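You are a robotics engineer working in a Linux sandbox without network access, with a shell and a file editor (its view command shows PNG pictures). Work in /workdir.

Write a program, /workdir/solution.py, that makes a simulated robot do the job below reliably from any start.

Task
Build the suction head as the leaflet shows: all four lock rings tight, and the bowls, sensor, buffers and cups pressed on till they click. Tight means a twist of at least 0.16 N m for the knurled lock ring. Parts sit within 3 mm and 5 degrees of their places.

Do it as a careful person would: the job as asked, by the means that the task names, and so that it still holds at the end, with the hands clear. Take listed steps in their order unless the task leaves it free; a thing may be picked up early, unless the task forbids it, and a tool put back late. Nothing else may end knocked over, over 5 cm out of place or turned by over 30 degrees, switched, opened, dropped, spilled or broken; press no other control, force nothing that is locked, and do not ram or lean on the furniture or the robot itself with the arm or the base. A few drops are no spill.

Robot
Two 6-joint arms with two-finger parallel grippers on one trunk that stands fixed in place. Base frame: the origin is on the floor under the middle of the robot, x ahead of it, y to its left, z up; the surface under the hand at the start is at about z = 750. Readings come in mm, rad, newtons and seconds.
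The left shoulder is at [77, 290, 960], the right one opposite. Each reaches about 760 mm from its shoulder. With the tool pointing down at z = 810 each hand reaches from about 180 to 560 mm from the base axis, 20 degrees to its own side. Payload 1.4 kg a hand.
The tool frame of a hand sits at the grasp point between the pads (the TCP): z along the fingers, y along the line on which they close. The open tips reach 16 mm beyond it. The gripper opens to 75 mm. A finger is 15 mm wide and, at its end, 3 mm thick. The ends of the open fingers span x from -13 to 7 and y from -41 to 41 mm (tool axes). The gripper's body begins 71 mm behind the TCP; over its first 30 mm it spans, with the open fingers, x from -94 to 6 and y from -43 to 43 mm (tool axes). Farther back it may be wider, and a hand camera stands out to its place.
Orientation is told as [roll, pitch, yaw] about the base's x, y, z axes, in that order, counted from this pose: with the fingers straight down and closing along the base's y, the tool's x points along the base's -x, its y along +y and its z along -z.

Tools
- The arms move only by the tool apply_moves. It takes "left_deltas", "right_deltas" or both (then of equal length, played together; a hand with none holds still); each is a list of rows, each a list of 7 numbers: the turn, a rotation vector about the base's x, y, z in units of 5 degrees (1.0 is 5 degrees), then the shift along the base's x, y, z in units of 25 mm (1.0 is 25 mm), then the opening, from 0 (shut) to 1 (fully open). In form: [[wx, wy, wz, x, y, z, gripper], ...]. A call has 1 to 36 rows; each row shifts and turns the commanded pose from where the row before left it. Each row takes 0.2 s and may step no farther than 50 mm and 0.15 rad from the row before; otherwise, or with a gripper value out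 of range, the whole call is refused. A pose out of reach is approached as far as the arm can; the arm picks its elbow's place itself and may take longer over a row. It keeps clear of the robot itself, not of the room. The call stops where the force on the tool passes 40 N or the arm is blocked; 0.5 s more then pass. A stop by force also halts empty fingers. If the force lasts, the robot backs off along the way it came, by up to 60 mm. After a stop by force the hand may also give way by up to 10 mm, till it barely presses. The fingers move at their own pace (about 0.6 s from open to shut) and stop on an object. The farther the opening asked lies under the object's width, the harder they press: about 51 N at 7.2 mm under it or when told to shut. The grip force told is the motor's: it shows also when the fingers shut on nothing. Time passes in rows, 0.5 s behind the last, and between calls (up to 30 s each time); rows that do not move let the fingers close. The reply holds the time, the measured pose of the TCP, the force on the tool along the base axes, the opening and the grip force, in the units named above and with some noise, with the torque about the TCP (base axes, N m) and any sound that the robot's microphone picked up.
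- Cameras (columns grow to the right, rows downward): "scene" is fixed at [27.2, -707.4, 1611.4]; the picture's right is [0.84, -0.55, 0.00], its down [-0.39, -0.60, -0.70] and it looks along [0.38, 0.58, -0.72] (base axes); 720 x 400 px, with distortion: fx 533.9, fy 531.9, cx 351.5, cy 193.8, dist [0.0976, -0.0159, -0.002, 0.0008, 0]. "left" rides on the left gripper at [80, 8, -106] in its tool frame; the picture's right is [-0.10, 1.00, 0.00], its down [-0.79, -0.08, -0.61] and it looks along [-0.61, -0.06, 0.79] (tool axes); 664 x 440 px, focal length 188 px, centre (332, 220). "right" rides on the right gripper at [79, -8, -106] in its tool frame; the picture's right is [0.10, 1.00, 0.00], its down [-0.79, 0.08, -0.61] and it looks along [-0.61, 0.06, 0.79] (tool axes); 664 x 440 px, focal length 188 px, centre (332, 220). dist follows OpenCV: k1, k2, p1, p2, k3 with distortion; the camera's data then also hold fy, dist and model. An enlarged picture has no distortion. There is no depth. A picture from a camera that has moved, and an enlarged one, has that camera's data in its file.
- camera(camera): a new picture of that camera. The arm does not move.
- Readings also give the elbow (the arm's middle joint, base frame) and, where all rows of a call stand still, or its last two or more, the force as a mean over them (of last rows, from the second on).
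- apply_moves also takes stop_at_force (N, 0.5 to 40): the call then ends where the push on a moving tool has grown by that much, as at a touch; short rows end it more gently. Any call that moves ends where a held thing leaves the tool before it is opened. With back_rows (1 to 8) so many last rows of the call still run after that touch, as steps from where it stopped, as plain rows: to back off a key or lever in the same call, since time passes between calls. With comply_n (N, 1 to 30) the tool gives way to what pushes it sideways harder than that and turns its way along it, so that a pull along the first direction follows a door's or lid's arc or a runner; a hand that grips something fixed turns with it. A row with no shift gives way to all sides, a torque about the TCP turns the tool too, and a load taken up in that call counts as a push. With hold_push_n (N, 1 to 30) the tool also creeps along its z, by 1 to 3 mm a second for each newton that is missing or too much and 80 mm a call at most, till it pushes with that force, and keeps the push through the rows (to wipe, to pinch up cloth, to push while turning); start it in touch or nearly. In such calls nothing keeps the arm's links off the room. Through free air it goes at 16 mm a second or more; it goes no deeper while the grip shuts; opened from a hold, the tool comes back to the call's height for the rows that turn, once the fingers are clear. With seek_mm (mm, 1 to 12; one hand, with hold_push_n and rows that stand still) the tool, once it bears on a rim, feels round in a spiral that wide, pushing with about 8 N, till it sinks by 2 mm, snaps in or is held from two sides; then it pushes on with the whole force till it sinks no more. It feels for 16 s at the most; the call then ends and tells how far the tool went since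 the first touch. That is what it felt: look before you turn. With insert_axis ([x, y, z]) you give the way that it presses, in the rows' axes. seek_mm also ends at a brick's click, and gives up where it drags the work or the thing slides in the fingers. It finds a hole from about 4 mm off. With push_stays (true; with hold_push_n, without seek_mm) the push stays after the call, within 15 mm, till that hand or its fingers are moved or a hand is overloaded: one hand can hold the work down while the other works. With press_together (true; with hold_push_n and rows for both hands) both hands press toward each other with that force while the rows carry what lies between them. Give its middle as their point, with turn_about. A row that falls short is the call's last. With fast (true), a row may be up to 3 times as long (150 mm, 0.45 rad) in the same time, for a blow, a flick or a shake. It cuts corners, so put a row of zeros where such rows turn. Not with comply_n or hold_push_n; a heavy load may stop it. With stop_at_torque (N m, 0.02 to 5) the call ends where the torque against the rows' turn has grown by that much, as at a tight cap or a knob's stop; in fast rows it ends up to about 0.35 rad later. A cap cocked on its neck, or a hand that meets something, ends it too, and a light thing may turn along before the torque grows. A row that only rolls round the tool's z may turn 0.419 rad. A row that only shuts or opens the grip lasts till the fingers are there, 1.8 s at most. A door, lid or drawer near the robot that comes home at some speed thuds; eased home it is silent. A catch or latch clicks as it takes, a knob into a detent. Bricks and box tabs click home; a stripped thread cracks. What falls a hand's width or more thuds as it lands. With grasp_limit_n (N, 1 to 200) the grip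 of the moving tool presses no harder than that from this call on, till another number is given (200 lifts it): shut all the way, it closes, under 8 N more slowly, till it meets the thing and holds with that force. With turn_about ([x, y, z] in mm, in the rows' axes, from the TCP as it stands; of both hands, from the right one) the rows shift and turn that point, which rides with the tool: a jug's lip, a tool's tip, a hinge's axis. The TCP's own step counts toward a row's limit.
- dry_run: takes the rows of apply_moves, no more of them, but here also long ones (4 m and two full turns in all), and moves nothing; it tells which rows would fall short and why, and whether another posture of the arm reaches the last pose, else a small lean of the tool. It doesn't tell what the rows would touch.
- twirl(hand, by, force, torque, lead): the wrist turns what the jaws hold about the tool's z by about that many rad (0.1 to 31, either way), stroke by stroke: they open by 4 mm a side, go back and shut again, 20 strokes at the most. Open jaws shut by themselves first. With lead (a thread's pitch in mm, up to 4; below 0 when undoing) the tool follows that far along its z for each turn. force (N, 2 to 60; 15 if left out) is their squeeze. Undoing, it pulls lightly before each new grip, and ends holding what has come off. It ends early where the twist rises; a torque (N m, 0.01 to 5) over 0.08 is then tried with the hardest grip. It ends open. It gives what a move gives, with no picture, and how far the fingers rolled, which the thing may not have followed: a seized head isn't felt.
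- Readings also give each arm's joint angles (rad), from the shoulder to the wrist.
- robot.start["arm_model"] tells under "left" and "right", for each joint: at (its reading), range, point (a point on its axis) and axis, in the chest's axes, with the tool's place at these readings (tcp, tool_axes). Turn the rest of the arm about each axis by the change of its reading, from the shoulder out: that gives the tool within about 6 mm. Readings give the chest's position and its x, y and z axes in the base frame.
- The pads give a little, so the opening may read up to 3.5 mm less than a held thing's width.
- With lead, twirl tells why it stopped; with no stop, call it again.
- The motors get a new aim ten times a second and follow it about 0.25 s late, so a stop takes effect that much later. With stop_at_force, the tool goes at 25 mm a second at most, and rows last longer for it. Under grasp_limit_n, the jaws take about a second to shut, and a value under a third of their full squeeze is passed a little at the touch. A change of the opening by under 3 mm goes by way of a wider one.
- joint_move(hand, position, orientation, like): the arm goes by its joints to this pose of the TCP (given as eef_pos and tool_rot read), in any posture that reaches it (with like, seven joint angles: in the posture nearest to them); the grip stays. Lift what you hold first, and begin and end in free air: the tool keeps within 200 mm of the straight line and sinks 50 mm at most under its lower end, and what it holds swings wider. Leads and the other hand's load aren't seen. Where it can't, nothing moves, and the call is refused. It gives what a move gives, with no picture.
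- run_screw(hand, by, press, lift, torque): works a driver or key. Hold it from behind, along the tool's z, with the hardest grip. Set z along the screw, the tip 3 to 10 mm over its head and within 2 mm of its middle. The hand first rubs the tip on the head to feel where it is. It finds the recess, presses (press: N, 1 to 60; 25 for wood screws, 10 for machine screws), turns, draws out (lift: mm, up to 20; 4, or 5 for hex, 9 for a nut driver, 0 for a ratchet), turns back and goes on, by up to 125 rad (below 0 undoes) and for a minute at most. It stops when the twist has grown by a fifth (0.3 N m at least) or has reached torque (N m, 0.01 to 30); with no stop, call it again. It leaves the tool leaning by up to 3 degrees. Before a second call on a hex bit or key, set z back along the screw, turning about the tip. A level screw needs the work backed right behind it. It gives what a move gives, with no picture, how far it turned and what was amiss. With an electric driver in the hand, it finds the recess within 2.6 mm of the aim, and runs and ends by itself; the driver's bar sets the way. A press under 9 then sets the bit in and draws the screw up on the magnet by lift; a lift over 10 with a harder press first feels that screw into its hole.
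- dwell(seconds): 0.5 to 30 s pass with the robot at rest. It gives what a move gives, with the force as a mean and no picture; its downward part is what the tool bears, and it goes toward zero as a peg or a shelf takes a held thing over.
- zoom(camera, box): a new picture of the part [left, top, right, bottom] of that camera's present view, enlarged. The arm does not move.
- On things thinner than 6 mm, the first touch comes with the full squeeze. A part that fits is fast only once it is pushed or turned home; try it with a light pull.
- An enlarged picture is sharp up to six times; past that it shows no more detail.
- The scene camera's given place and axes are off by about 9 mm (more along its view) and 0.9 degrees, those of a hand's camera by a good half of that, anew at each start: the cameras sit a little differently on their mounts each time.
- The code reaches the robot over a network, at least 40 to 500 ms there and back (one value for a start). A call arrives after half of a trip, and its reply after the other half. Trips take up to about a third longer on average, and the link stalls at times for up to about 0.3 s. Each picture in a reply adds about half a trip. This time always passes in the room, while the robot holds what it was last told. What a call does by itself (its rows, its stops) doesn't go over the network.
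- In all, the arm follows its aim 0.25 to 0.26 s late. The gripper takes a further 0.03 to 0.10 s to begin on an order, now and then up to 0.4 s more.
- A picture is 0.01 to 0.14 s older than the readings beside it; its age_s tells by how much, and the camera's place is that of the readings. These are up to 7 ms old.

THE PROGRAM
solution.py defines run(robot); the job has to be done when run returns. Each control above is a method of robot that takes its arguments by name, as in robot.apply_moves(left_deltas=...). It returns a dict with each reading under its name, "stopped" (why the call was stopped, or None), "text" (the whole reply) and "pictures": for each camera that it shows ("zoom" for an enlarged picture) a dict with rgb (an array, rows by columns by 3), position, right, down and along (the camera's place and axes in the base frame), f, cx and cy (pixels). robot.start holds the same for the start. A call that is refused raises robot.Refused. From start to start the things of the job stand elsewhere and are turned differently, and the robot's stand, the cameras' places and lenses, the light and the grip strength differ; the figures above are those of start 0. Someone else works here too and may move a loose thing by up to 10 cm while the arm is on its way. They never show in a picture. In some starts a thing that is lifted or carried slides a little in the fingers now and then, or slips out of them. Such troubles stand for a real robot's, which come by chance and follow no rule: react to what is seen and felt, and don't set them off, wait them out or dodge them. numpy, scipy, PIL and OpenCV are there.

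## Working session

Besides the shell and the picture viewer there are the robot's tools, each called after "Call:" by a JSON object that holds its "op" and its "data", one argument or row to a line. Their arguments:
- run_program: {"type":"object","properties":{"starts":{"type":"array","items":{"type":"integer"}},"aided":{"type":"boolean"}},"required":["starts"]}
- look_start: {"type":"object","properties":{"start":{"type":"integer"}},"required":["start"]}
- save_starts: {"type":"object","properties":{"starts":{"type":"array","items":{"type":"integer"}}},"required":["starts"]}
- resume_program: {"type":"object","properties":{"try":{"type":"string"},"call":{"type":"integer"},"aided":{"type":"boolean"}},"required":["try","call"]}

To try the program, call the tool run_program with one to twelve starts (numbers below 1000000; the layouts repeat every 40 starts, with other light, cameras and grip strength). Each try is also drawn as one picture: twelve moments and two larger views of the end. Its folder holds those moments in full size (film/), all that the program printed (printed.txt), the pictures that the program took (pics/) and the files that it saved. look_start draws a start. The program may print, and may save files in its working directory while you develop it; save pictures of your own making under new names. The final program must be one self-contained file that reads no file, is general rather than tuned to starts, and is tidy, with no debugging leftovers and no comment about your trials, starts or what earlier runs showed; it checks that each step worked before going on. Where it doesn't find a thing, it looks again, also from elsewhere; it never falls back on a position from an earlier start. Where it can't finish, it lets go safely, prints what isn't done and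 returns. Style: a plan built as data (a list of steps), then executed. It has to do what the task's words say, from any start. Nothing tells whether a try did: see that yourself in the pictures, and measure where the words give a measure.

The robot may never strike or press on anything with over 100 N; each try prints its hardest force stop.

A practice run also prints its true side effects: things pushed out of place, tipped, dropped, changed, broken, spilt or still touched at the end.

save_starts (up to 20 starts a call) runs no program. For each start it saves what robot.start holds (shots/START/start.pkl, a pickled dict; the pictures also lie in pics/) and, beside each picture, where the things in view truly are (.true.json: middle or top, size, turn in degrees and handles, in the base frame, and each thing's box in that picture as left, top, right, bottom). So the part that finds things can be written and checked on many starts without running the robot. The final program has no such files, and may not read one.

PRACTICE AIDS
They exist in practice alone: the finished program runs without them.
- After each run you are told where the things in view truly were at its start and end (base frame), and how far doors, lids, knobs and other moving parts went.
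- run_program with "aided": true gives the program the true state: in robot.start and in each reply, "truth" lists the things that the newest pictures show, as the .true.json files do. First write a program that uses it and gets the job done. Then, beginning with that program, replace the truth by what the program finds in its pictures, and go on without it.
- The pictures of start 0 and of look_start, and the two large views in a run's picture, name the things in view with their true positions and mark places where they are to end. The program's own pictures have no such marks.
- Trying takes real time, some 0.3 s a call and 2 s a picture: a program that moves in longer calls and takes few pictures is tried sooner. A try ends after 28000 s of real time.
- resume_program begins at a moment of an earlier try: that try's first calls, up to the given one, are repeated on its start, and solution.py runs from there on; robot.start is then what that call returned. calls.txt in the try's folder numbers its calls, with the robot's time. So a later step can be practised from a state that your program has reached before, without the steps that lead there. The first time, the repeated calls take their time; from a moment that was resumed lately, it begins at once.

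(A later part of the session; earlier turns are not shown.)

```bash
cd /workdir && cat src/g_bench.py src/h_grasp.py
```

```text
# ---------------------------------------------------------------- the bench

class Bench:
    """Both arms, and what is known of the room."""

    STATIONS = [(x, y) for y, xs in ((75, (-160, 20)), (240, (20, -160)), (405, (-160, 20))) for x in xs]

    def __init__(self, robot):
        mat = find_mat(robot.start["pictures"].values())
        self.arms = [Arm(robot, hand, mat) for hand in ("left", "right")]
        self.leaflet = leaflet_solid()
        self.parts, self.refuted = [], []
        self.working = None
        for arm in self.arms:
            arm.find_fingers()
            self.look(arm)

    def solids(self, without=None):
        return fixture_solids() + [self.leaflet] + [part.solid for part in self.parts if part is not without]

    def airspace(self, arm):
        """What a travelling arm keeps clear of: also all the room that a loose part may stand in."""
        return self.solids(arm.held) + [Solid.box([[*AREA[0], TABLE_Z], [*AREA[1], 48]])]

    def park(self, arm):
        swing = turn(arm.side * 70 * DEG * Z)
        place = arm.chain.points[0] * [1, 1, 0] + swing @ [240, 0, 1000]
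        arm.travel(arm.chain.solve(pose_of(swing @ TOOL_DOWN, place)), self.airspace(arm))

    def travel(self, arm, goal):
        """Move an arm through the air, with the other one out of its way."""
        if self.working is not arm:
            self.park(self.arms[arm is self.arms[0]])
            self.working = arm
        arm.travel(goal, self.airspace(arm))

    # ---- looking

    def look(self, arm, points=None, margin=0.0):
        """A picture whose pose is fitted to the fixture, if that shows in it."""
        view = arm.picture(points, margin)
        arm.hide_hand(view)
        view.hide_box(ROBOT_DECK + [[-4], [4]], arm.calibration.base)
        view.bare = view.hidden.copy()
        if arm.held:
            arm.held.pose = arm.pose @ arm.hold
        for part in self.parts:
            part.hide_in([view])
        view.located = arm.calibration.locate(view, arm.reading, arm.sides)
        view.uncover(view.bare)
        dev_view(arm, view)  # DEV
        return view

    def viewpoint(self, arm, target, distance, leans=(15, 25, 35, 45, 55, 65), swings=(0, 25, -25), room=28):
        """A posture from which the arm's camera sees a target, with this room past the robot's deck, or None.
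        The leans are from the vertical, the swings from the way to the arm's foot."""
        toward = np.arctan2(*(arm.foot - target)[1::-1])
        for lean in leans:
            for swing in swings:
                eye = target + distance * (np.cos(lean * DEG) * Z + np.sin(lean * DEG) * level(toward + swing * DEG))
                options = arm.postures_to_see(eye, target)[:6]
                if len(options) and not crosses_box(carry(inverse(arm.calibration.base), target),
                                                    carry(inverse(arm.calibration.base), eye),
                                                    ROBOT_DECK + [[0, -room, 0], [room] * 3]):
                    options = options[arm.clearance(options, self.airspace(arm)) > 12]
                    if len(options):
                        return options[0]
        return None

    def aim(self, target, distances, arm=None, **ways):
        """Point a camera at a target: this arm's if it can, else the nearest arm's that can.
        Gives that arm, or None."""
        arms = sorted(self.arms, key=lambda each: np.linalg.norm(each.foot - target)
                      - 120 * (each is self.working) - 1000 * (each is arm))
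        for options in (ways, {"leans": range(5, 70, 10), "swings": np.arange(12) * 30, "room": 0}):
            for distance in distances:
                for each in arms:
                    found = self.viewpoint(each, target, distance, **options)
                    if found is not None:
                        self.travel(each, found)
                        return each
        return None

    def overviews(self, sights, **ways):
        """Whole and enlarged views of the ground around places; sights pairs each with an arm and a swing."""
        wholes, tiles = [], []
        for target, arm, swing in sights:
            arm = self.aim(target, (270, 350, 450), arm, swings=swing + np.array([0, 25, -25]), **ways)
            if arm:
                wholes.append(self.look(arm))
                across = wholes[-1].pose[:3, 0] * 200, wholes[-1].pose[:3, 1] * 125
                tiles.append(self.look(arm, [target + side * way for side in (-1, 1) for way in across]))
        return wholes, tiles

    def survey(self, swing=0, margin=0):
        """Look over the whole bench for the leaflet and the parts."""
        wholes, tiles = self.overviews([(np.array([x, y * arm.side, 0.0]) * (1 + margin / 400), arm, swing)
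                                        for arm in self.arms for x, y in self.STATIONS])
        if not self.parts:
            self.leaflet = leaflet_solid(wholes)
        self.take_stock(tiles, AREA + [[0, -margin], [margin, margin]], 0)

    def look_around(self, place):
        """See anew what lies around a place."""
        centre = np.clip(place * [1, 1, 0], [*AREA[0] + 40, 0], [*AREA[1] - 40, 0])
        tiles = self.overviews([(centre, None, swing) for swing in (70, 0, -70)], leans=(30, 20, 40, 50))[1]
        self.take_stock(tiles, np.maximum(centre[:2] + [[-156], [156]], [AREA[0, 0], -np.inf]), 1)

    def take_stock(self, views, area, strays):
        """Forget the loose parts that the views show to be gone, and find those that are missing,
        and so many more of each kind, which may have come from elsewhere."""
        for part in self.loose():
            seen = views_of(views, part.middle)
            if len(seen) > 1 and (area[0] < part.middle[:2]).all() and (part.middle[:2] < area[1]).all():
                self.unmask(part, seen)
                if part.shape.search(seen, part.pose, (0.7, 0), rounds=2)[1] < SURE:
                    self.parts.remove(part)
                for view in seen:
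                    view.uncover(view.bare)
        wanted = {kind: max(count - sum(part.kind == kind for part in self.parts), 0) + strays * bool(self.loose(kind))
                  for kind, count in COUNTS.items()}
        found = find_parts(views, wanted, self.parts, self.refuted, self.leaflet, area)
        for part in found: print('  found', part.kind, part.middle, part.axis, part.plain)  # DEV
        self.parts += found

    def forget(self, part):
        """Drop a part that is not where it was thought to be."""
        self.parts.remove(part)
        self.refuted.append(part)

    def part_at(self, kind, site):
        """The part of this kind that stands at a site, or None."""
        return next((part for part in self.parts if part.kind == kind and part.axis[2] > 0.95
                     and np.hypot(*(part.pose[:2, 3] - site)) < 6), None)

    def loose(self, kind=None):
        return [part for part in self.parts if not part.fitted and kind in (None, part.kind)]

    def unmask(self, part, views):
        """Hide in the views all that stands in front of a part, and nothing else."""
        for view in views:
            view.uncover(view.bare)
            if Solid.box(LABEL).distance(part.middle[None])[0] < 50:
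                view.hide(Solid.box(LABEL).corners, 1)
            depth = np.linalg.norm(part.middle - view.eye)
            for other in self.parts:
                if other is not part and np.linalg.norm(other.middle - view.eye) < depth and not (
                        other.fitted and np.hypot(*(other.middle - part.middle)[:2]) < 5):
                    other.hide_in([view])

    def confirm(self, part, view):
        """Refine a loose part's pose by a close view.  Tells if it is still there."""
        self.unmask(part, [view])
        shape, tilt = part.shape, 0.015 * (part.axis[2] < 0.999) + 1e-4
        near, score = shape.search([view], part.pose, (1.3, 0), rounds=3)
        pose, share = shape.fit([view], near, np.diag([0.9, 0.9, 0.4, tilt, tilt, tilt]) ** 2, part.pose)
        print('  confirm', part.kind, round(score, 2), round(share, 2), pose[:3, 3], 'moved', pose[:3, 3] - part.pose[:3, 3])  # DEV
        dev_part([view], shape, pose, 'confirm')  # DEV
        part.plain = score > SURE and np.linalg.norm(pose[:3, 3] - part.pose[:3, 3]) < 4
        if part.plain:
            part.pose = pose if tilt > 0.01 else pose_of(place=pose[:3, 3])
        return part.plain

    def inspect(self, part):
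        """Look at a loose part from two sides to see how it lies."""
        views, arm, shape = [], None, part.shape
        for side in (1, -1):
            swings = side * np.array([50, 70, 30, 100, 130, 10])
            arm = self.aim(part.middle, (180, 240, 330, 450), arm, leans=(35, 25, 45, 15, 55), swings=swings)
            if not arm:
                raise Trouble(f"no camera can be pointed at the {part.kind}")
            self.look(arm)
            views.append(self.look(arm, part.middle, 34 + 0.55 * shape.length))
        self.unmask(part, views)
        pose, score = shape.search(views, shape.placed(part.middle, Z), (5.0, 0), True)
        bands = [*np.array_split(all_axes(240), 8), *np.array_split(shape.lying_axes(48), 2)]
        rough = sorted((best_guess(views, shape, part.middle, band, 9) for band in bands), key=lambda guess: -guess[1])
        leaning, better = max((shape.search(views, guess, (1.8, 7 * DEG), True, 6)
                               for guess, _ in rough[:3] + [(part.pose, 0)]), key=lambda guess: guess[1])
        print('  inspect', part.kind, round(score, 2), round(better, 2), leaning[:3, 2])  # DEV
        tilt = 1e-4
        if better > score + 0.04 and (leaning[2, 2] < 0.98 or not on_open_mat(part.middle)):
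            pose, score, tilt = leaning, better, 0.05
        pose = shape.fit(views, pose, np.diag([3, 3, 0.4 + 12 * tilt, tilt, tilt, tilt]) ** 2)[0]
        dev_part(views, shape, pose, 'inspect')  # DEV
        if score < SURE:
            self.forget(part)
            raise Trouble(f"the {part.kind} is gone from its place", part.middle)
        part.pose, part.plain = pose if tilt > 0.01 else pose_of(place=pose[:3, 3]), True

    def height_of(self, arm, part, highest):
        """How high over the plate an upright part's foot is seen at its site; None if it is not seen there."""
        view, shape = self.look(arm, part.hull, 22), part.shape
        self.unmask(part, [view])
        lifts = np.arange(-4, highest + PLATE_Z - part.pose[2, 3] + 4, 0.5)
        shifts = np.array([(x, y, z) for x in (-0.6, 0, 0.6) for y in (-0.6, 0, 0.6) for z in lifts])
        scores = shape.score([view], (part.middle + shifts)[None], Z[None])[0]
        best = np.argmax(scores - 0.04 * (np.abs(shifts[:, 2]) > 2))
        pose, share = shape.fit([view], shifted(part.pose, shifts[best]),
                                np.diag([0.3, 0.3, 5, 0.002, 0.002, 0.002]) ** 2, part.pose)
        print('  height', part.kind, round(scores[best], 2), round(share, 2), pose[:3, 3] - PLATE_Z * Z)  # DEV
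        dev_part([view], shape, pose, 'height')  # DEV
        return pose[2, 3] - PLATE_Z if scores[best] > SURE else None
# ---------------------------------------------------------------- planning grips

GRIPS = {"spring": (14.5, (16, 13, 20)), "ring": (26, (10, 12)), "filter": (20, (14, 18)), "bowl": (33, (24, 18)),
         "sensor": (18, (42, 32, 50)), "buffer": (18, (36, 28, 44)), "cup": (40, (33, 35))}
PADS = np.array([(0, 0, 10), (3, 0, 13), (-3, 0, 13)])


def hold_at(tilt, height, pad=PADS[0]):
    """A part's pose in the tool frame when its axis crosses this point of the pads at this height,
    with the hand tilted from that axis toward its camera's side."""
    rotation = turn(-tilt * DEG * Y) @ TOOL_DOWN
    return inverse(pose_of(rotation, height * Z - rotation @ pad))


@cache
def holds_of(kind):
    """All the ways to hold a part, and what each of them costs."""
    ways = [(hold_at(tilt, height, pad), abs(tilt - 10) / 50 + 0.3 * rank + 0.8 * (order > 0))
            for tilt in range(-170, 181, 10)
            for rank, height in enumerate(GRIPS[kind][1]) for order, pad in enumerate(PADS)]
    return tuple(np.array(column) for column in zip(*ways))


def posture_costs(arm, tools, rise, opening, solids, slack=0.0):
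    """What it costs the arm to have its tool at each of these poses and to lift it by rise.
    With a slack of 1, the margins that a plan keeps are used up.  Poses that have failed cost more."""
    costs = np.full(tools.shape[:-2], np.inf)
    low, high = (arm.calibration.rough_joints(shifted(tools, lift * Z)) for lift in (4, rise))
    ease = np.minimum(arm.ease(low), arm.ease(high))
    able = (ease > 0.03 - 0.08 * slack) & (tools[..., 2, 2] < -0.25 + 0.1 * slack)
    if able.any():
        near = [solid for solid in solids if solid.distance(tools[able][:1, :3, 3])[0] < 330]
        gaps = arm.clearance(low[able], near, opening, 14.0)
        free = gaps > 5.5 - 3.5 * slack
        gaps[free] = np.minimum(gaps[free], arm.clearance(high[able][free], [], opening, 14.0))
        costs[able] = np.where(gaps > 5.5 - 3.5 * slack, 4 * ramp(gaps, 12, 2) + 2.3 * ramp(ease[able], 0.35, -0.05)
                               + 0.2 * np.abs(low[able][:, 5]), np.inf)
    for pose in arm.spoilt:
        costs += 3 * ((np.linalg.norm(tools[..., :3, 3] - pose[:3, 3], axis=-1) < 25)
                      & ((tools[..., :3, :3] * pose[:3, :3]).sum((-1, -2)) > 1 + 2 * np.cos(35 * DEG)))
    return costs


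def spun(pose, count):
    """A part's pose in so many clockwise turns about its axis."""
    turns = turn(np.arange(count)[:, None] * -2 * np.pi / count * Z)
    return pose_of(frame_toward(pose[:3, 2], Z + 1e-3 * X) @ turns, pose[:3, 3])


class Stop:
    """A pose at which a part may be taken or left, with each arm's best tool pose for each hold."""

    def __init__(self, bench, part, pose, rise=60, room=7, slack=0.0):
        self.pose, self.rise, self.opening = pose, rise, GRIPS[part.kind][0] + 2 * room
        tools = spun(pose, 24) @ inverse(holds_of(part.kind)[0])[:, None]
        costs = np.array([posture_costs(arm, tools, rise, self.opening, bench.solids(part), slack)
                          for arm in bench.arms])
        self.costs, self.tools = costs.min(2), tools[np.arange(len(tools)), costs.argmin(2)]


@dataclass
class Move:
    """One carry of a part by one arm."""
    cost: float
    arm: Arm
    hold: np.ndarray
    start: Stop
    tool: np.ndarray
    end: Stop


def best_move(bench, kind, starts, end):
    holds, costs = holds_of(kind)
    totals = np.array([start.costs + end.costs + costs for start in starts])
    totals += np.array([[0.4 * (arm is not bench.working)] for arm in bench.arms])
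    first, arm, hold = np.unravel_index(np.argmin(totals), totals.shape)
    return Move(totals.min(), bench.arms[arm], holds[hold], starts[first], starts[first].tools[arm, hold], end)


def free_spots(bench, part, toward):
    """Places on the open mat with room around them, those on the way to a point first."""
    spots = np.array([(x, y, 0) for x in range(-170, 61, 38) for y in range(-370, 371, 37)], float)
    room = clearance(bench.solids(part)[2:], (spots + 8 * Z)[:, None], [0], 60.0)
    spots = spots[(room > part.shape.radius + 20) & [on_open_mat(spot, part.shape.radius + 14) for spot in spots]]
    detours = np.linalg.norm(spots - part.middle, axis=1) ** 2 + np.linalg.norm(spots - toward, axis=1) ** 2
    kept = []
    for spot in spots[np.argsort(detours)]:
        if all(np.linalg.norm(spot - other) > 60 for other in kept):
            kept.append(spot)
    return kept


def plan_move(bench, part, goal):
    """The next carry that brings a part toward the goal: there at once, or by way of
    a spot on the mat where it is stood up or, if it cannot be, laid down another way."""
    shape = part.shape
    poses = [part.pose]
    if part.kind in ("spring", "filter") and part.axis[2] < 0.9:
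        poses.append(shape.placed(part.middle, -part.axis))
    starts = [Stop(bench, part, pose) for pose in poses]
    if min(start.costs.min() for start in starts) == np.inf:
        starts = [Stop(bench, part, pose, 40, 4.5, 1.0) for pose in poses]
    direct = best_move(bench, part.kind, starts, goal)
    if direct.cost < np.inf:
        return direct
    onward, routes = [(goal, 0)], []
    for spot in free_spots(bench, part, goal.pose[:3, 3]):
        stand = Stop(bench, part, pose_of(place=spot), room=5)
        rest, first = (best_move(bench, part.kind, *ends) for ends in (([stand], goal), (starts, stand)))
        onward.append((stand, rest.cost + 5))
        routes += [(first.cost + rest.cost, first)] if first.cost + rest.cost < np.inf else []
        if len(routes) >= 4:
            break
    for spot in [] if routes else free_spots(bench, part, part.middle)[:8]:
        axes = shape.lying_axes(8)
        for centre, axis in zip(shape.resting(np.tile(spot, (8, 1, 1)), axes)[:, 0], axes):
            bed = Stop(bench, part, shape.placed(centre, axis), room=5)
            first = best_move(bench, part.kind, starts, bed)
            rest = min(best_move(bench, part.kind, [bed], stop).cost + further for stop, further in onward)
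            routes += [(first.cost + rest, first)] if first.cost + rest < np.inf else []
        if len(routes) >= 4:
            break
    if not routes:
        raise Trouble(f"no way to grip the {part.kind}", part.middle)
    return min(routes, key=lambda route: route[0])[1]
```

```bash
cd /workdir && cat src/i_hands.py src/j_plan.py
```

```text
# ---------------------------------------------------------------- handling

def moved_with(tool, before, after):
    """A tool pose that keeps its place on a part whose foot and axis have changed."""
    across = np.cross(before[:3, 2], after[:3, 2])
    rotation = turn(unit(across) * angle_between(before[:3, 2], after[:3, 2]))
    return pose_of(rotation @ tool[:3, :3], after[:3, 3] + rotation @ (tool[:3, 3] - before[:3, 3]))


def hover_over(bench, part, goal):
    """Plan a loose part's next carry toward the goal, and go over it with the hand that is to take it."""
    for _ in range(3):
        if not part.plain:
            bench.inspect(part)
        move = plan_move(bench, part, goal)
        arm, part.pose = move.arm, move.start.pose
        print('pick', part.kind, part.middle, part.axis, arm.hand, 'tilt %.0f cost %.1f' % (np.degrees(np.arctan2(-move.hold[0, 2], -move.hold[2, 2])), move.cost), 'direct' if move.end is goal else move.end.pose[:3, 2:].T.ravel())  # DEV
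        arm.opening, arm.intent = move.start.opening, move.tool
        bench.travel(arm, arm.raised(arm.calibration.joints(move.tool), max(move.tool[2, 3] + 45, 85)))
        bench.look(arm)
        if bench.confirm(part, bench.look(arm, part.middle, 45)):
            return move
    raise Trouble(f"the {part.kind} is not seen at one place", part.middle)


def pick(bench, part, move):
    """Get the fingers around a part, grip it and lift it."""
    arm = move.arm
    for attempt in range(3):
        tool = moved_with(move.tool, move.start.pose, part.pose)
        above = part.hull[:, 2].max() + 4 - carry(tool, finger_corners(arm.opening, 1))[:, 2].min()
        if not attempt:
            arm.follow([arm.calibration.joints(shifted(tool, (above + 14) * Z))])
        arm.land(shifted(tool, above * Z), 10 * Z, PADS[0], 1.3, 3)
        arm.descend(tool[2, 3])
        if not bench.confirm(part, bench.look(arm, part.middle, 36)):
            raise Trouble(f"the {part.kind} is not between the fingers")
        miss = carry(inverse(arm.pose), carry(moved_with(move.tool, move.start.pose, part.pose), PADS[0])) - PADS[0]
        print('  at part', miss)  # DEV
        if (np.abs(miss) < np.array([3.0, 2.3, 3.0]) + 0.7 * attempt).all():
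            break
        arm.slide((above + 10) * Z)
    else:
        raise Trouble(f"the fingers do not get around the {part.kind}", part.middle)
    hold = inverse(arm.pose) @ part.pose
    arm.grip(0)
    arm.held, arm.hold = part, pose_of(frame_along(unit(hold[:3, 2] * [1, 0, 1])), hold[:3, 3] * [1, 0, 1])
    arm.grasp, part.plain = arm.hold, False
    if not arm.holding:
        arm.held = None
        bench.forget(part)
        raise Trouble(f"the fingers did not shut on the {part.kind}", part.middle)
    arm.slide(25 * Z)
    arm.rise(PLATE_Z + STEM_HEIGHT + 6 if ground_height(part.middle) == PLATE_Z else 60)
    check_hold(arm, bench.look(arm, carry(arm.pose @ arm.hold, part.shape.hull), 14))


def check_hold(arm, view):
    """Measure anew how the held part sits in the fingers."""
    part, shape = arm.held, arm.held.shape
    if not arm.holding:
        raise Trouble(f"the {part.kind} has slipped from the fingers")
    tool = view.pose @ inverse(arm.calibration.mount)
    view.uncover(0 * view.bare)
    arm.hide_hand(view, 0)
    expected = shape.slipped(view, tool @ arm.grasp, tool)
    frame = np.kron(np.eye(2), frame_toward(expected[:3, 2], tool[:3, 1]))
    part.pose, share = shape.fit([view], expected, frame @ np.diag([0.4, 0.5, 1.5, 0.015, 0.012, 0.012]) ** 2 @ frame.T)
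    print('  hold', round(part.score([view]), 2), round(share, 2), 'w %.1f' % arm.width, frame.T @ np.r_[part.pose[:3, 3] - expected[:3, 3], np.cross(expected[:3, 2], part.axis) * 57])  # DEV
    dev_part([view], shape, part.pose, 'hold')  # DEV
    arm.grasp, arm.hold = inverse(tool) @ expected, inverse(tool) @ part.pose


def carry_over(bench, arm, pose, rise, height):
    """Carry the held part to this height over a pose.  Gives that pose, turned as suits the arm."""
    part, poses = arm.held, spun(pose, 48)
    costs = posture_costs(arm, poses @ inverse(arm.hold), rise, GRIPS[part.kind][0] + 8, bench.solids(part), 1.0)
    if costs.min() == np.inf:
        raise Trouble(f"the {part.kind} cannot be brought to its place as it is held")
    pose = poses[np.argmin(costs)]
    arm.intent = pose @ inverse(arm.hold)
    bench.travel(arm, arm.calibration.joints(shifted(pose, height * Z) @ inverse(arm.hold)))
    bench.look(arm)
    return pose


def poise(bench, arm, pose, within):
    """Hold the part at a pose in free air, as exactly as that across the way down."""
    for attempt in range(4):
        held = carry(arm.pose @ arm.hold, arm.held.shape.hull)
        check_hold(arm, bench.look(arm, np.r_[held, [pose[:3, 3], [*pose[:2, 3], PLATE_Z]]], 22))
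        miss = arm.load - pose[:3, 3]
        print('  over', miss, (arm.pose @ arm.hold)[:2, 2] * 57)  # DEV
        if attempt and np.hypot(*miss[:2]) < within * (0.7 + 0.3 * attempt):
            return
        arm.land(moved_with(arm.pose, arm.pose @ arm.hold, pose), 9 * Z, arm.hold[:3, 3], 0.8 * within)


def lower(arm, foot):
    """Lower the held part in short stages till its foot is at a point, or it is held up or pushed aside."""
    while arm.load[2] > foot[2] + 1.5:
        before, stage = arm.load[2], min(arm.load[2] - foot[2], 14)
        arm.slide(-stage * Z)
        print('  lower', arm.load - PLATE_Z * Z, arm.reply[arm.hand + '_force'], arm.snapped)  # DEV
        if before - arm.load[2] < 0.55 * stage or np.hypot(*(arm.load - foot)[:2]) > 4.5:
            return


def let_go(arm):
    """Open the fingers a little and lift them clear of the part."""
    arm.relax()
    part, arm.held = arm.held, None
    part.pose = arm.pose @ arm.hold
    arm.grip(arm.width + 10)
    tips = carry(arm.pose, finger_corners(arm.width, 1))[:, 2].min()
    arm.slide((part.hull[:, 2].max() + 5 - tips) * Z, 8.0)
    return part


def lay_down(bench, arm, pose):
    """Leave the held part on the mat."""
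    pose = carry_over(bench, arm, pose, 40, 30)
    poise(bench, arm, shifted(pose, 8 * Z), 4.0)
    lower(arm, pose[:3, 3] - 2 * Z)
    let_go(arm)
    arm.rise(60)


def put_aside(bench, arm):
    """Leave the held part on a free spot of the mat, standing if it is held so that it can."""
    part, shape = arm.held, arm.held.shape
    axes = np.r_[[Z], shape.lying_axes(8), [-Z]]
    spots = free_spots(bench, part, arm.load)
    for axis in axes:
        for spot in spots:
            pose = shape.placed(shape.resting(spot[None, None], axis[None])[0, 0], axis)
            tools = spun(pose, 48) @ inverse(arm.hold)
            if posture_costs(arm, tools, 40, arm.width + 10, bench.solids(part), 0.7).min() < np.inf:
                return lay_down(bench, arm, pose)
    raise Trouble(f"no spot to put the {part.kind} down")


def sweep_around(bench, ring):
    """The arm and the tool poses that make the longest clockwise stroke around a ring on its stem."""
    options = []
    for arm in bench.arms:
        for tilt in range(0, 51, 10):
            tools = spun(ring.pose, 48) @ inverse(hold_at(tilt, 10))
            able = np.tile(posture_costs(arm, shifted(tools, -10 * Z), 40, 36, bench.solids(ring)) < 4.5, 2)
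            for first in np.flatnonzero(able[:48] & ~able[47:95]):
                count = np.argmin(able[first:])
                worth = min(count, 28) - tilt / 5 + 2 * (arm is bench.working)
                options += [(worth, arm, tools[(first + np.arange(count)) % 48])] if count > 6 else []
    if not options:
        raise Trouble("no hand can turn a ring")
    return max(options, key=lambda option: option[0])[1:]


def grip_ring(arm, tools):
    """Shut the fingers on a ring.  Gives the postures that turn it along the tool poses."""
    arm.grip(0)
    if abs(arm.width - GRIPS["ring"][0] + 1.5) > 3:
        raise Trouble("the fingers did not shut on the ring")
    return [arm.calibration.joints(tool) for tool in shifted(tools, -2 * Z)]


def stroke(arm, tools, brisk):
    """Grip a ring, turn it along the tool poses, let it go and turn back.
    Gives how far the hand turned and whether the twist stopped it."""
    path = grip_ring(arm, tools)
    stopped = arm.follow(path[:0:-3 if brisk else -1][::-1], stop_at_torque=TWIST, fast=brisk)
    reached = np.argmax(np.einsum("nij,ij->n", tools[:, :3, :3], arm.pose[:3, :3]))
    print('  stroke', brisk, reached * 7.5, 'w', arm.width, carry(arm.pose, PADS[0]) - carry(tools[reached], PADS[0]), arm.reply[arm.hand + '_force'], arm.reply[arm.hand + '_ft_torque'], arm.reply['t'], 'STOP' if stopped else '')  # DEV
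    arm.grip(36)
    arm.follow([arm.calibration.joints(tool) for tool in [*tools[:max(reached, 1):3][::-1], tools[0]]], fast=True)
    return reached * 2 * np.pi / 48, bool(stopped)


def cinch(arm, tools):
    """Twist a ring on in small steps, and let go while it bears the twist.  Tells if that made it tight."""
    path = grip_ring(arm, tools[:5])
    for joints in np.linspace(path[0], path[-1], 11)[1:]:
        arm.follow([joints] * 3)
        twist = arm.reply[arm.hand + "_ft_torque"][2] - WRIST_FRICTION
        print('  cinch %.2f' % twist, arm.reply[arm.hand + '_force'])  # DEV
        if twist > TWIST:
            break
    arm.grip(36)
    arm.follow([arm.calibration.joints(tools[0])])
    return twist > TWIST
# ---------------------------------------------------------------- the job

@dataclass(eq=False)
class Step:
    """What to do with a kind of part at a site.  The heights are those of the part's foot over the plate:
    where it is clear of all that stands there, where it meets the lip that guides it, and where it ends."""
    action: object
    kind: str
    site: tuple
    clear: float
    lip: float
    seat: float

    def __str__(self):
        return f"{self.action.__name__.replace('_', ' ')} the {self.kind} at {self.site}"

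    def foot(self, height):
        return np.array([*self.site, PLATE_Z + height])


def choose_part(bench, step):
    """The loose part that suits a step best, and the stop at its site.  Searches if none is known."""
    for swing, margin in ((40, 0), (-40, 60), (0, 140)):
        if not bench.loose(step.kind):
            bench.survey(swing, margin)
    parts = bench.loose(step.kind)
    if not parts:
        bench.refuted.clear()
        raise Trouble(f"no loose {step.kind} is to be seen")
    goal = Stop(bench, parts[0], pose_of(place=step.foot(step.seat)), step.clear - step.seat + 16, 4)

    def cost(part):
        direct = best_move(bench, part.kind, [Stop(bench, part, part.pose)], goal).cost
        return min(direct, 20) + 3 * (not part.plain) + 30 * part.failures + np.linalg.norm(part.middle - goal.pose[:3, 3]) / 200

    return bench.part_at(step.kind, step.site) or min(parts, key=cost), goal


def fetch(bench, step):
    """Take up a part so that it can go to its site.  Gives the arm that holds it."""
    part, goal = choose_part(bench, step)
    part.failures += 1
    for _ in range(4):
        move = hover_over(bench, part, goal)
        pick(bench, part, move)
        if move.end is goal:
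            return move.arm
        lay_down(bench, move.arm, move.end.pose)
    raise Trouble(f"the {part.kind} does not come to stand as needed")


def enter(bench, arm, step, depth):
    """Lower the held part into its place, at least to this height.  Where it does not go in,
    it is tried nearer to the camera and farther, for that is the way in which a picture tells least."""
    pose = carry_over(bench, arm, pose_of(place=step.foot(step.seat)), step.clear - step.seat + 16,
                      step.clear - step.seat + 16)
    sight = unit((arm.pose @ arm.calibration.mount)[:3, 2] * [1, 1, 0])
    for offset in (0, 0, 1.8, -1.8, 3.6, -3.6):
        poise(bench, arm, pose_of(pose[:3, :3], step.foot(step.clear + 3) + offset * sight), 0.9)
        arm.snapped = False
        lower(arm, step.foot(step.seat - 1))
        if arm.load[2] < PLATE_Z + depth and np.hypot(*(arm.load[:2] - step.site)) < 4.5:
            return
        print('  NOT IN', offset)  # DEV
        arm.slide((PLATE_Z + step.clear + 10 - arm.load[2]) * Z)
    raise Trouble(f"the {step.kind} does not go into its place")


def leave(arm, step):
    """Let the part go at its site, and lift the fingers over it."""
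    part = arm.held
    part.fitted = True
    let_go(arm)
    part.pose = pose_of(place=step.foot(step.seat))
    arm.slide((PLATE_Z + max(step.clear + 8, step.seat + part.shape.length + 14)
               - carry(arm.pose, finger_corners(arm.width, 1))[:, 2].min()) * Z, 12.0)


def seen_height(bench, step, part, within):
    """How high a part is seen at its site, or None.  Unless that is at its seat, it is looked at from other sides."""
    heights = [bench.height_of(bench.working, part, step.lip)]
    for swing in (40, -40):
        if heights[-1] is None or abs(heights[-1] - step.seat) > within:
            arm = bench.aim(part.middle, (160, 220, 300), leans=(45, 35, 55), swings=swing * np.array([1, 1.6, 0.4]))
            if arm:
                bench.look(arm)
                heights.append(bench.height_of(arm, part, step.lip))
    return next((height for height in heights[::-1] if height is not None), None)


def check_seat(bench, step):
    """See that a part sits at its site; if it does not, it counts as loose again."""
    part = bench.part_at(step.kind, step.site)
    height = seen_height(bench, step, part, 2.5)
    if height is None:
        bench.parts.remove(part)
        raise Trouble(f"the {part.kind} is not at its place", part.middle)
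    if abs(height - step.seat) > 2.5:
        part.pose, part.fitted, part.plain = pose_of(place=step.foot(height)), False, True
        raise Trouble(f"the {part.kind} does not sit in its place")


def is_set(bench, step):
    part = bench.part_at(step.kind, step.site)
    return part is not None and part.fitted


def slip_on(bench, step):
    """Set a part over its post."""
    if not is_set(bench, step):
        arm = fetch(bench, step)
        enter(bench, arm, step, max(step.seat + 5, step.lip - 24))
        leave(arm, step)
    check_seat(bench, step)


def press_on(bench, step):
    """Set a part in its place and press it till it clicks."""
    if not is_set(bench, step):
        arm = fetch(bench, step)
        enter(bench, arm, step, step.lip - 3)
        for force in (10, 17, 24):
            if not arm.snapped:
                upright = pose_of(place=[*step.site, arm.load[2]])
                arm.push(moved_with(arm.pose, arm.pose @ arm.hold, upright),
                         max(arm.load[2] - PLATE_Z - step.seat, 0), force)
        if not arm.snapped:
            raise Trouble(f"the {step.kind} does not click")
        leave(arm, step)
    check_seat(bench, step)


def tighten(bench, step):
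    """Screw a ring down in strokes, till it bears the twist that makes it tight."""
    ring = bench.part_at(step.kind, step.site)
    arm, tools = sweep_around(bench, ring)
    print('sweep', arm.hand, len(tools) * 7.5, np.degrees(np.arccos(min(1, -tools[0, 2, 2]))))  # DEV
    arm.opening, top, tight = 36, ring.pose[2, 3], False
    bench.travel(arm, arm.raised(arm.calibration.joints(tools[0]), tools[0, 2, 3] + 35))
    bench.look(arm)
    arm.land(shifted(tools[0], 16 * Z), 9 * Z, PADS[0], 1.2)
    arm.descend(tools[0][2, 3])
    for _ in range(int(9 * 48 / (len(tools) - 1))):
        left, sunk = ring.pose[2, 3] - PLATE_Z - step.seat, shifted(tools, (ring.pose[2, 3] - top) * Z)
        turned, stopped = stroke(arm, sunk, left > PITCH * (0.6 + len(tools) / 48))
        ring.pose = shifted(ring.pose, -min(PITCH * turned / (2 * np.pi), left) * Z)
        tight = stopped and cinch(arm, sunk)
        if tight:
            break
    arm.slide(24 * Z)
    ring.pose = pose_of(place=step.foot(step.seat))
    height = seen_height(bench, step, ring, 1.5)
    if height is not None and height > step.seat + 1.5:
        ring.pose, tight = pose_of(place=step.foot(height)), False
    if not tight:
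        raise Trouble("the ring is not tight")


PLAN = [
    *(Step(slip_on, "spring", stem, 56, 56, 0) for stem in STEMS),
    *(step for stem in STEMS for step in (Step(slip_on, "ring", stem, 56, 56, 34),
                                          Step(tighten, "ring", stem, 56, 34, 26.5))),
    *(Step(slip_on, "filter", seat, 20, 20, 7) for seat in SEATS),
    *(Step(press_on, "bowl", seat, 31, 7, 0) for seat in SEATS),
    Step(press_on, "sensor", SENSOR_HOLE, 0, 0, -14),
    *(Step(press_on, "buffer", hole, 0, 0, -14) for hole in BUFFER_HOLES),
    *(Step(press_on, "cup", stem, 56, 56, 44) for stem in STEMS),
]


def free_hand(bench):
    """Get the working hand empty and clear of everything.  Gives where a part fell from it, if one did."""
    arm, fell = bench.working, None
    arm.grip(arm.opening)
    arm.relax()
    if arm.held and not arm.holding:
        bench.parts.remove(arm.held)
        fell, arm.held = arm.load, None
    if not arm.held and arm.opening < 1:
        arm.grip(arm.width + 10)
    arm.slide(20 * Z)
    arm.rise(PLATE_Z + STEM_HEIGHT + 8)
    if arm.held:
        put_aside(bench, arm)
    return fell


def carry_out(robot, bench, step):
    """Do a step, and after a mishap sort things out and do it anew.  Tells if it is done."""
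    trouble = None
    for _ in range(9):
        try:
            if trouble:
                fell = free_hand(bench)
                place = getattr(trouble, "place", None) if fell is None else fell
                if place is not None:
                    bench.look_around(place)
            step.action(bench, step)
            for arm in bench.arms:
                arm.intent, arm.spoilt = None, []
            return True
        except (Trouble, robot.Refused) as mishap:
            print(f"{step}: {mishap}")
            print('TROUBLE', REC.n)  # DEV
            trouble, arm = mishap, bench.working
            arm.intent, arm.spoilt = None, arm.spoilt + [arm.intent] * (arm.intent is not None)
            DEV['troubles'] = DEV.get('troubles', 0) + 1  # DEV
            if DEV['troubles'] > LIMIT: return False  # DEV
    return False


def finish(robot, bench):
    """Let go of whatever is held, and take both hands away."""
    for tidy in (free_hand, lambda bench: bench.park(bench.working)):
        for _ in range(2):
            try:
                tidy(bench)
                break
            except (Trouble, robot.Refused) as mishap:
                print(f"clearing the hands: {mishap}")


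def run(robot):
    bench = Bench(robot)
    bench.survey()
    todo = list(PLAN)
    while todo and carry_out(robot, bench, todo[0]):
        todo.pop(0)
    finish(robot, bench)
    for step in todo:
        print(f"not done: {step}")
```

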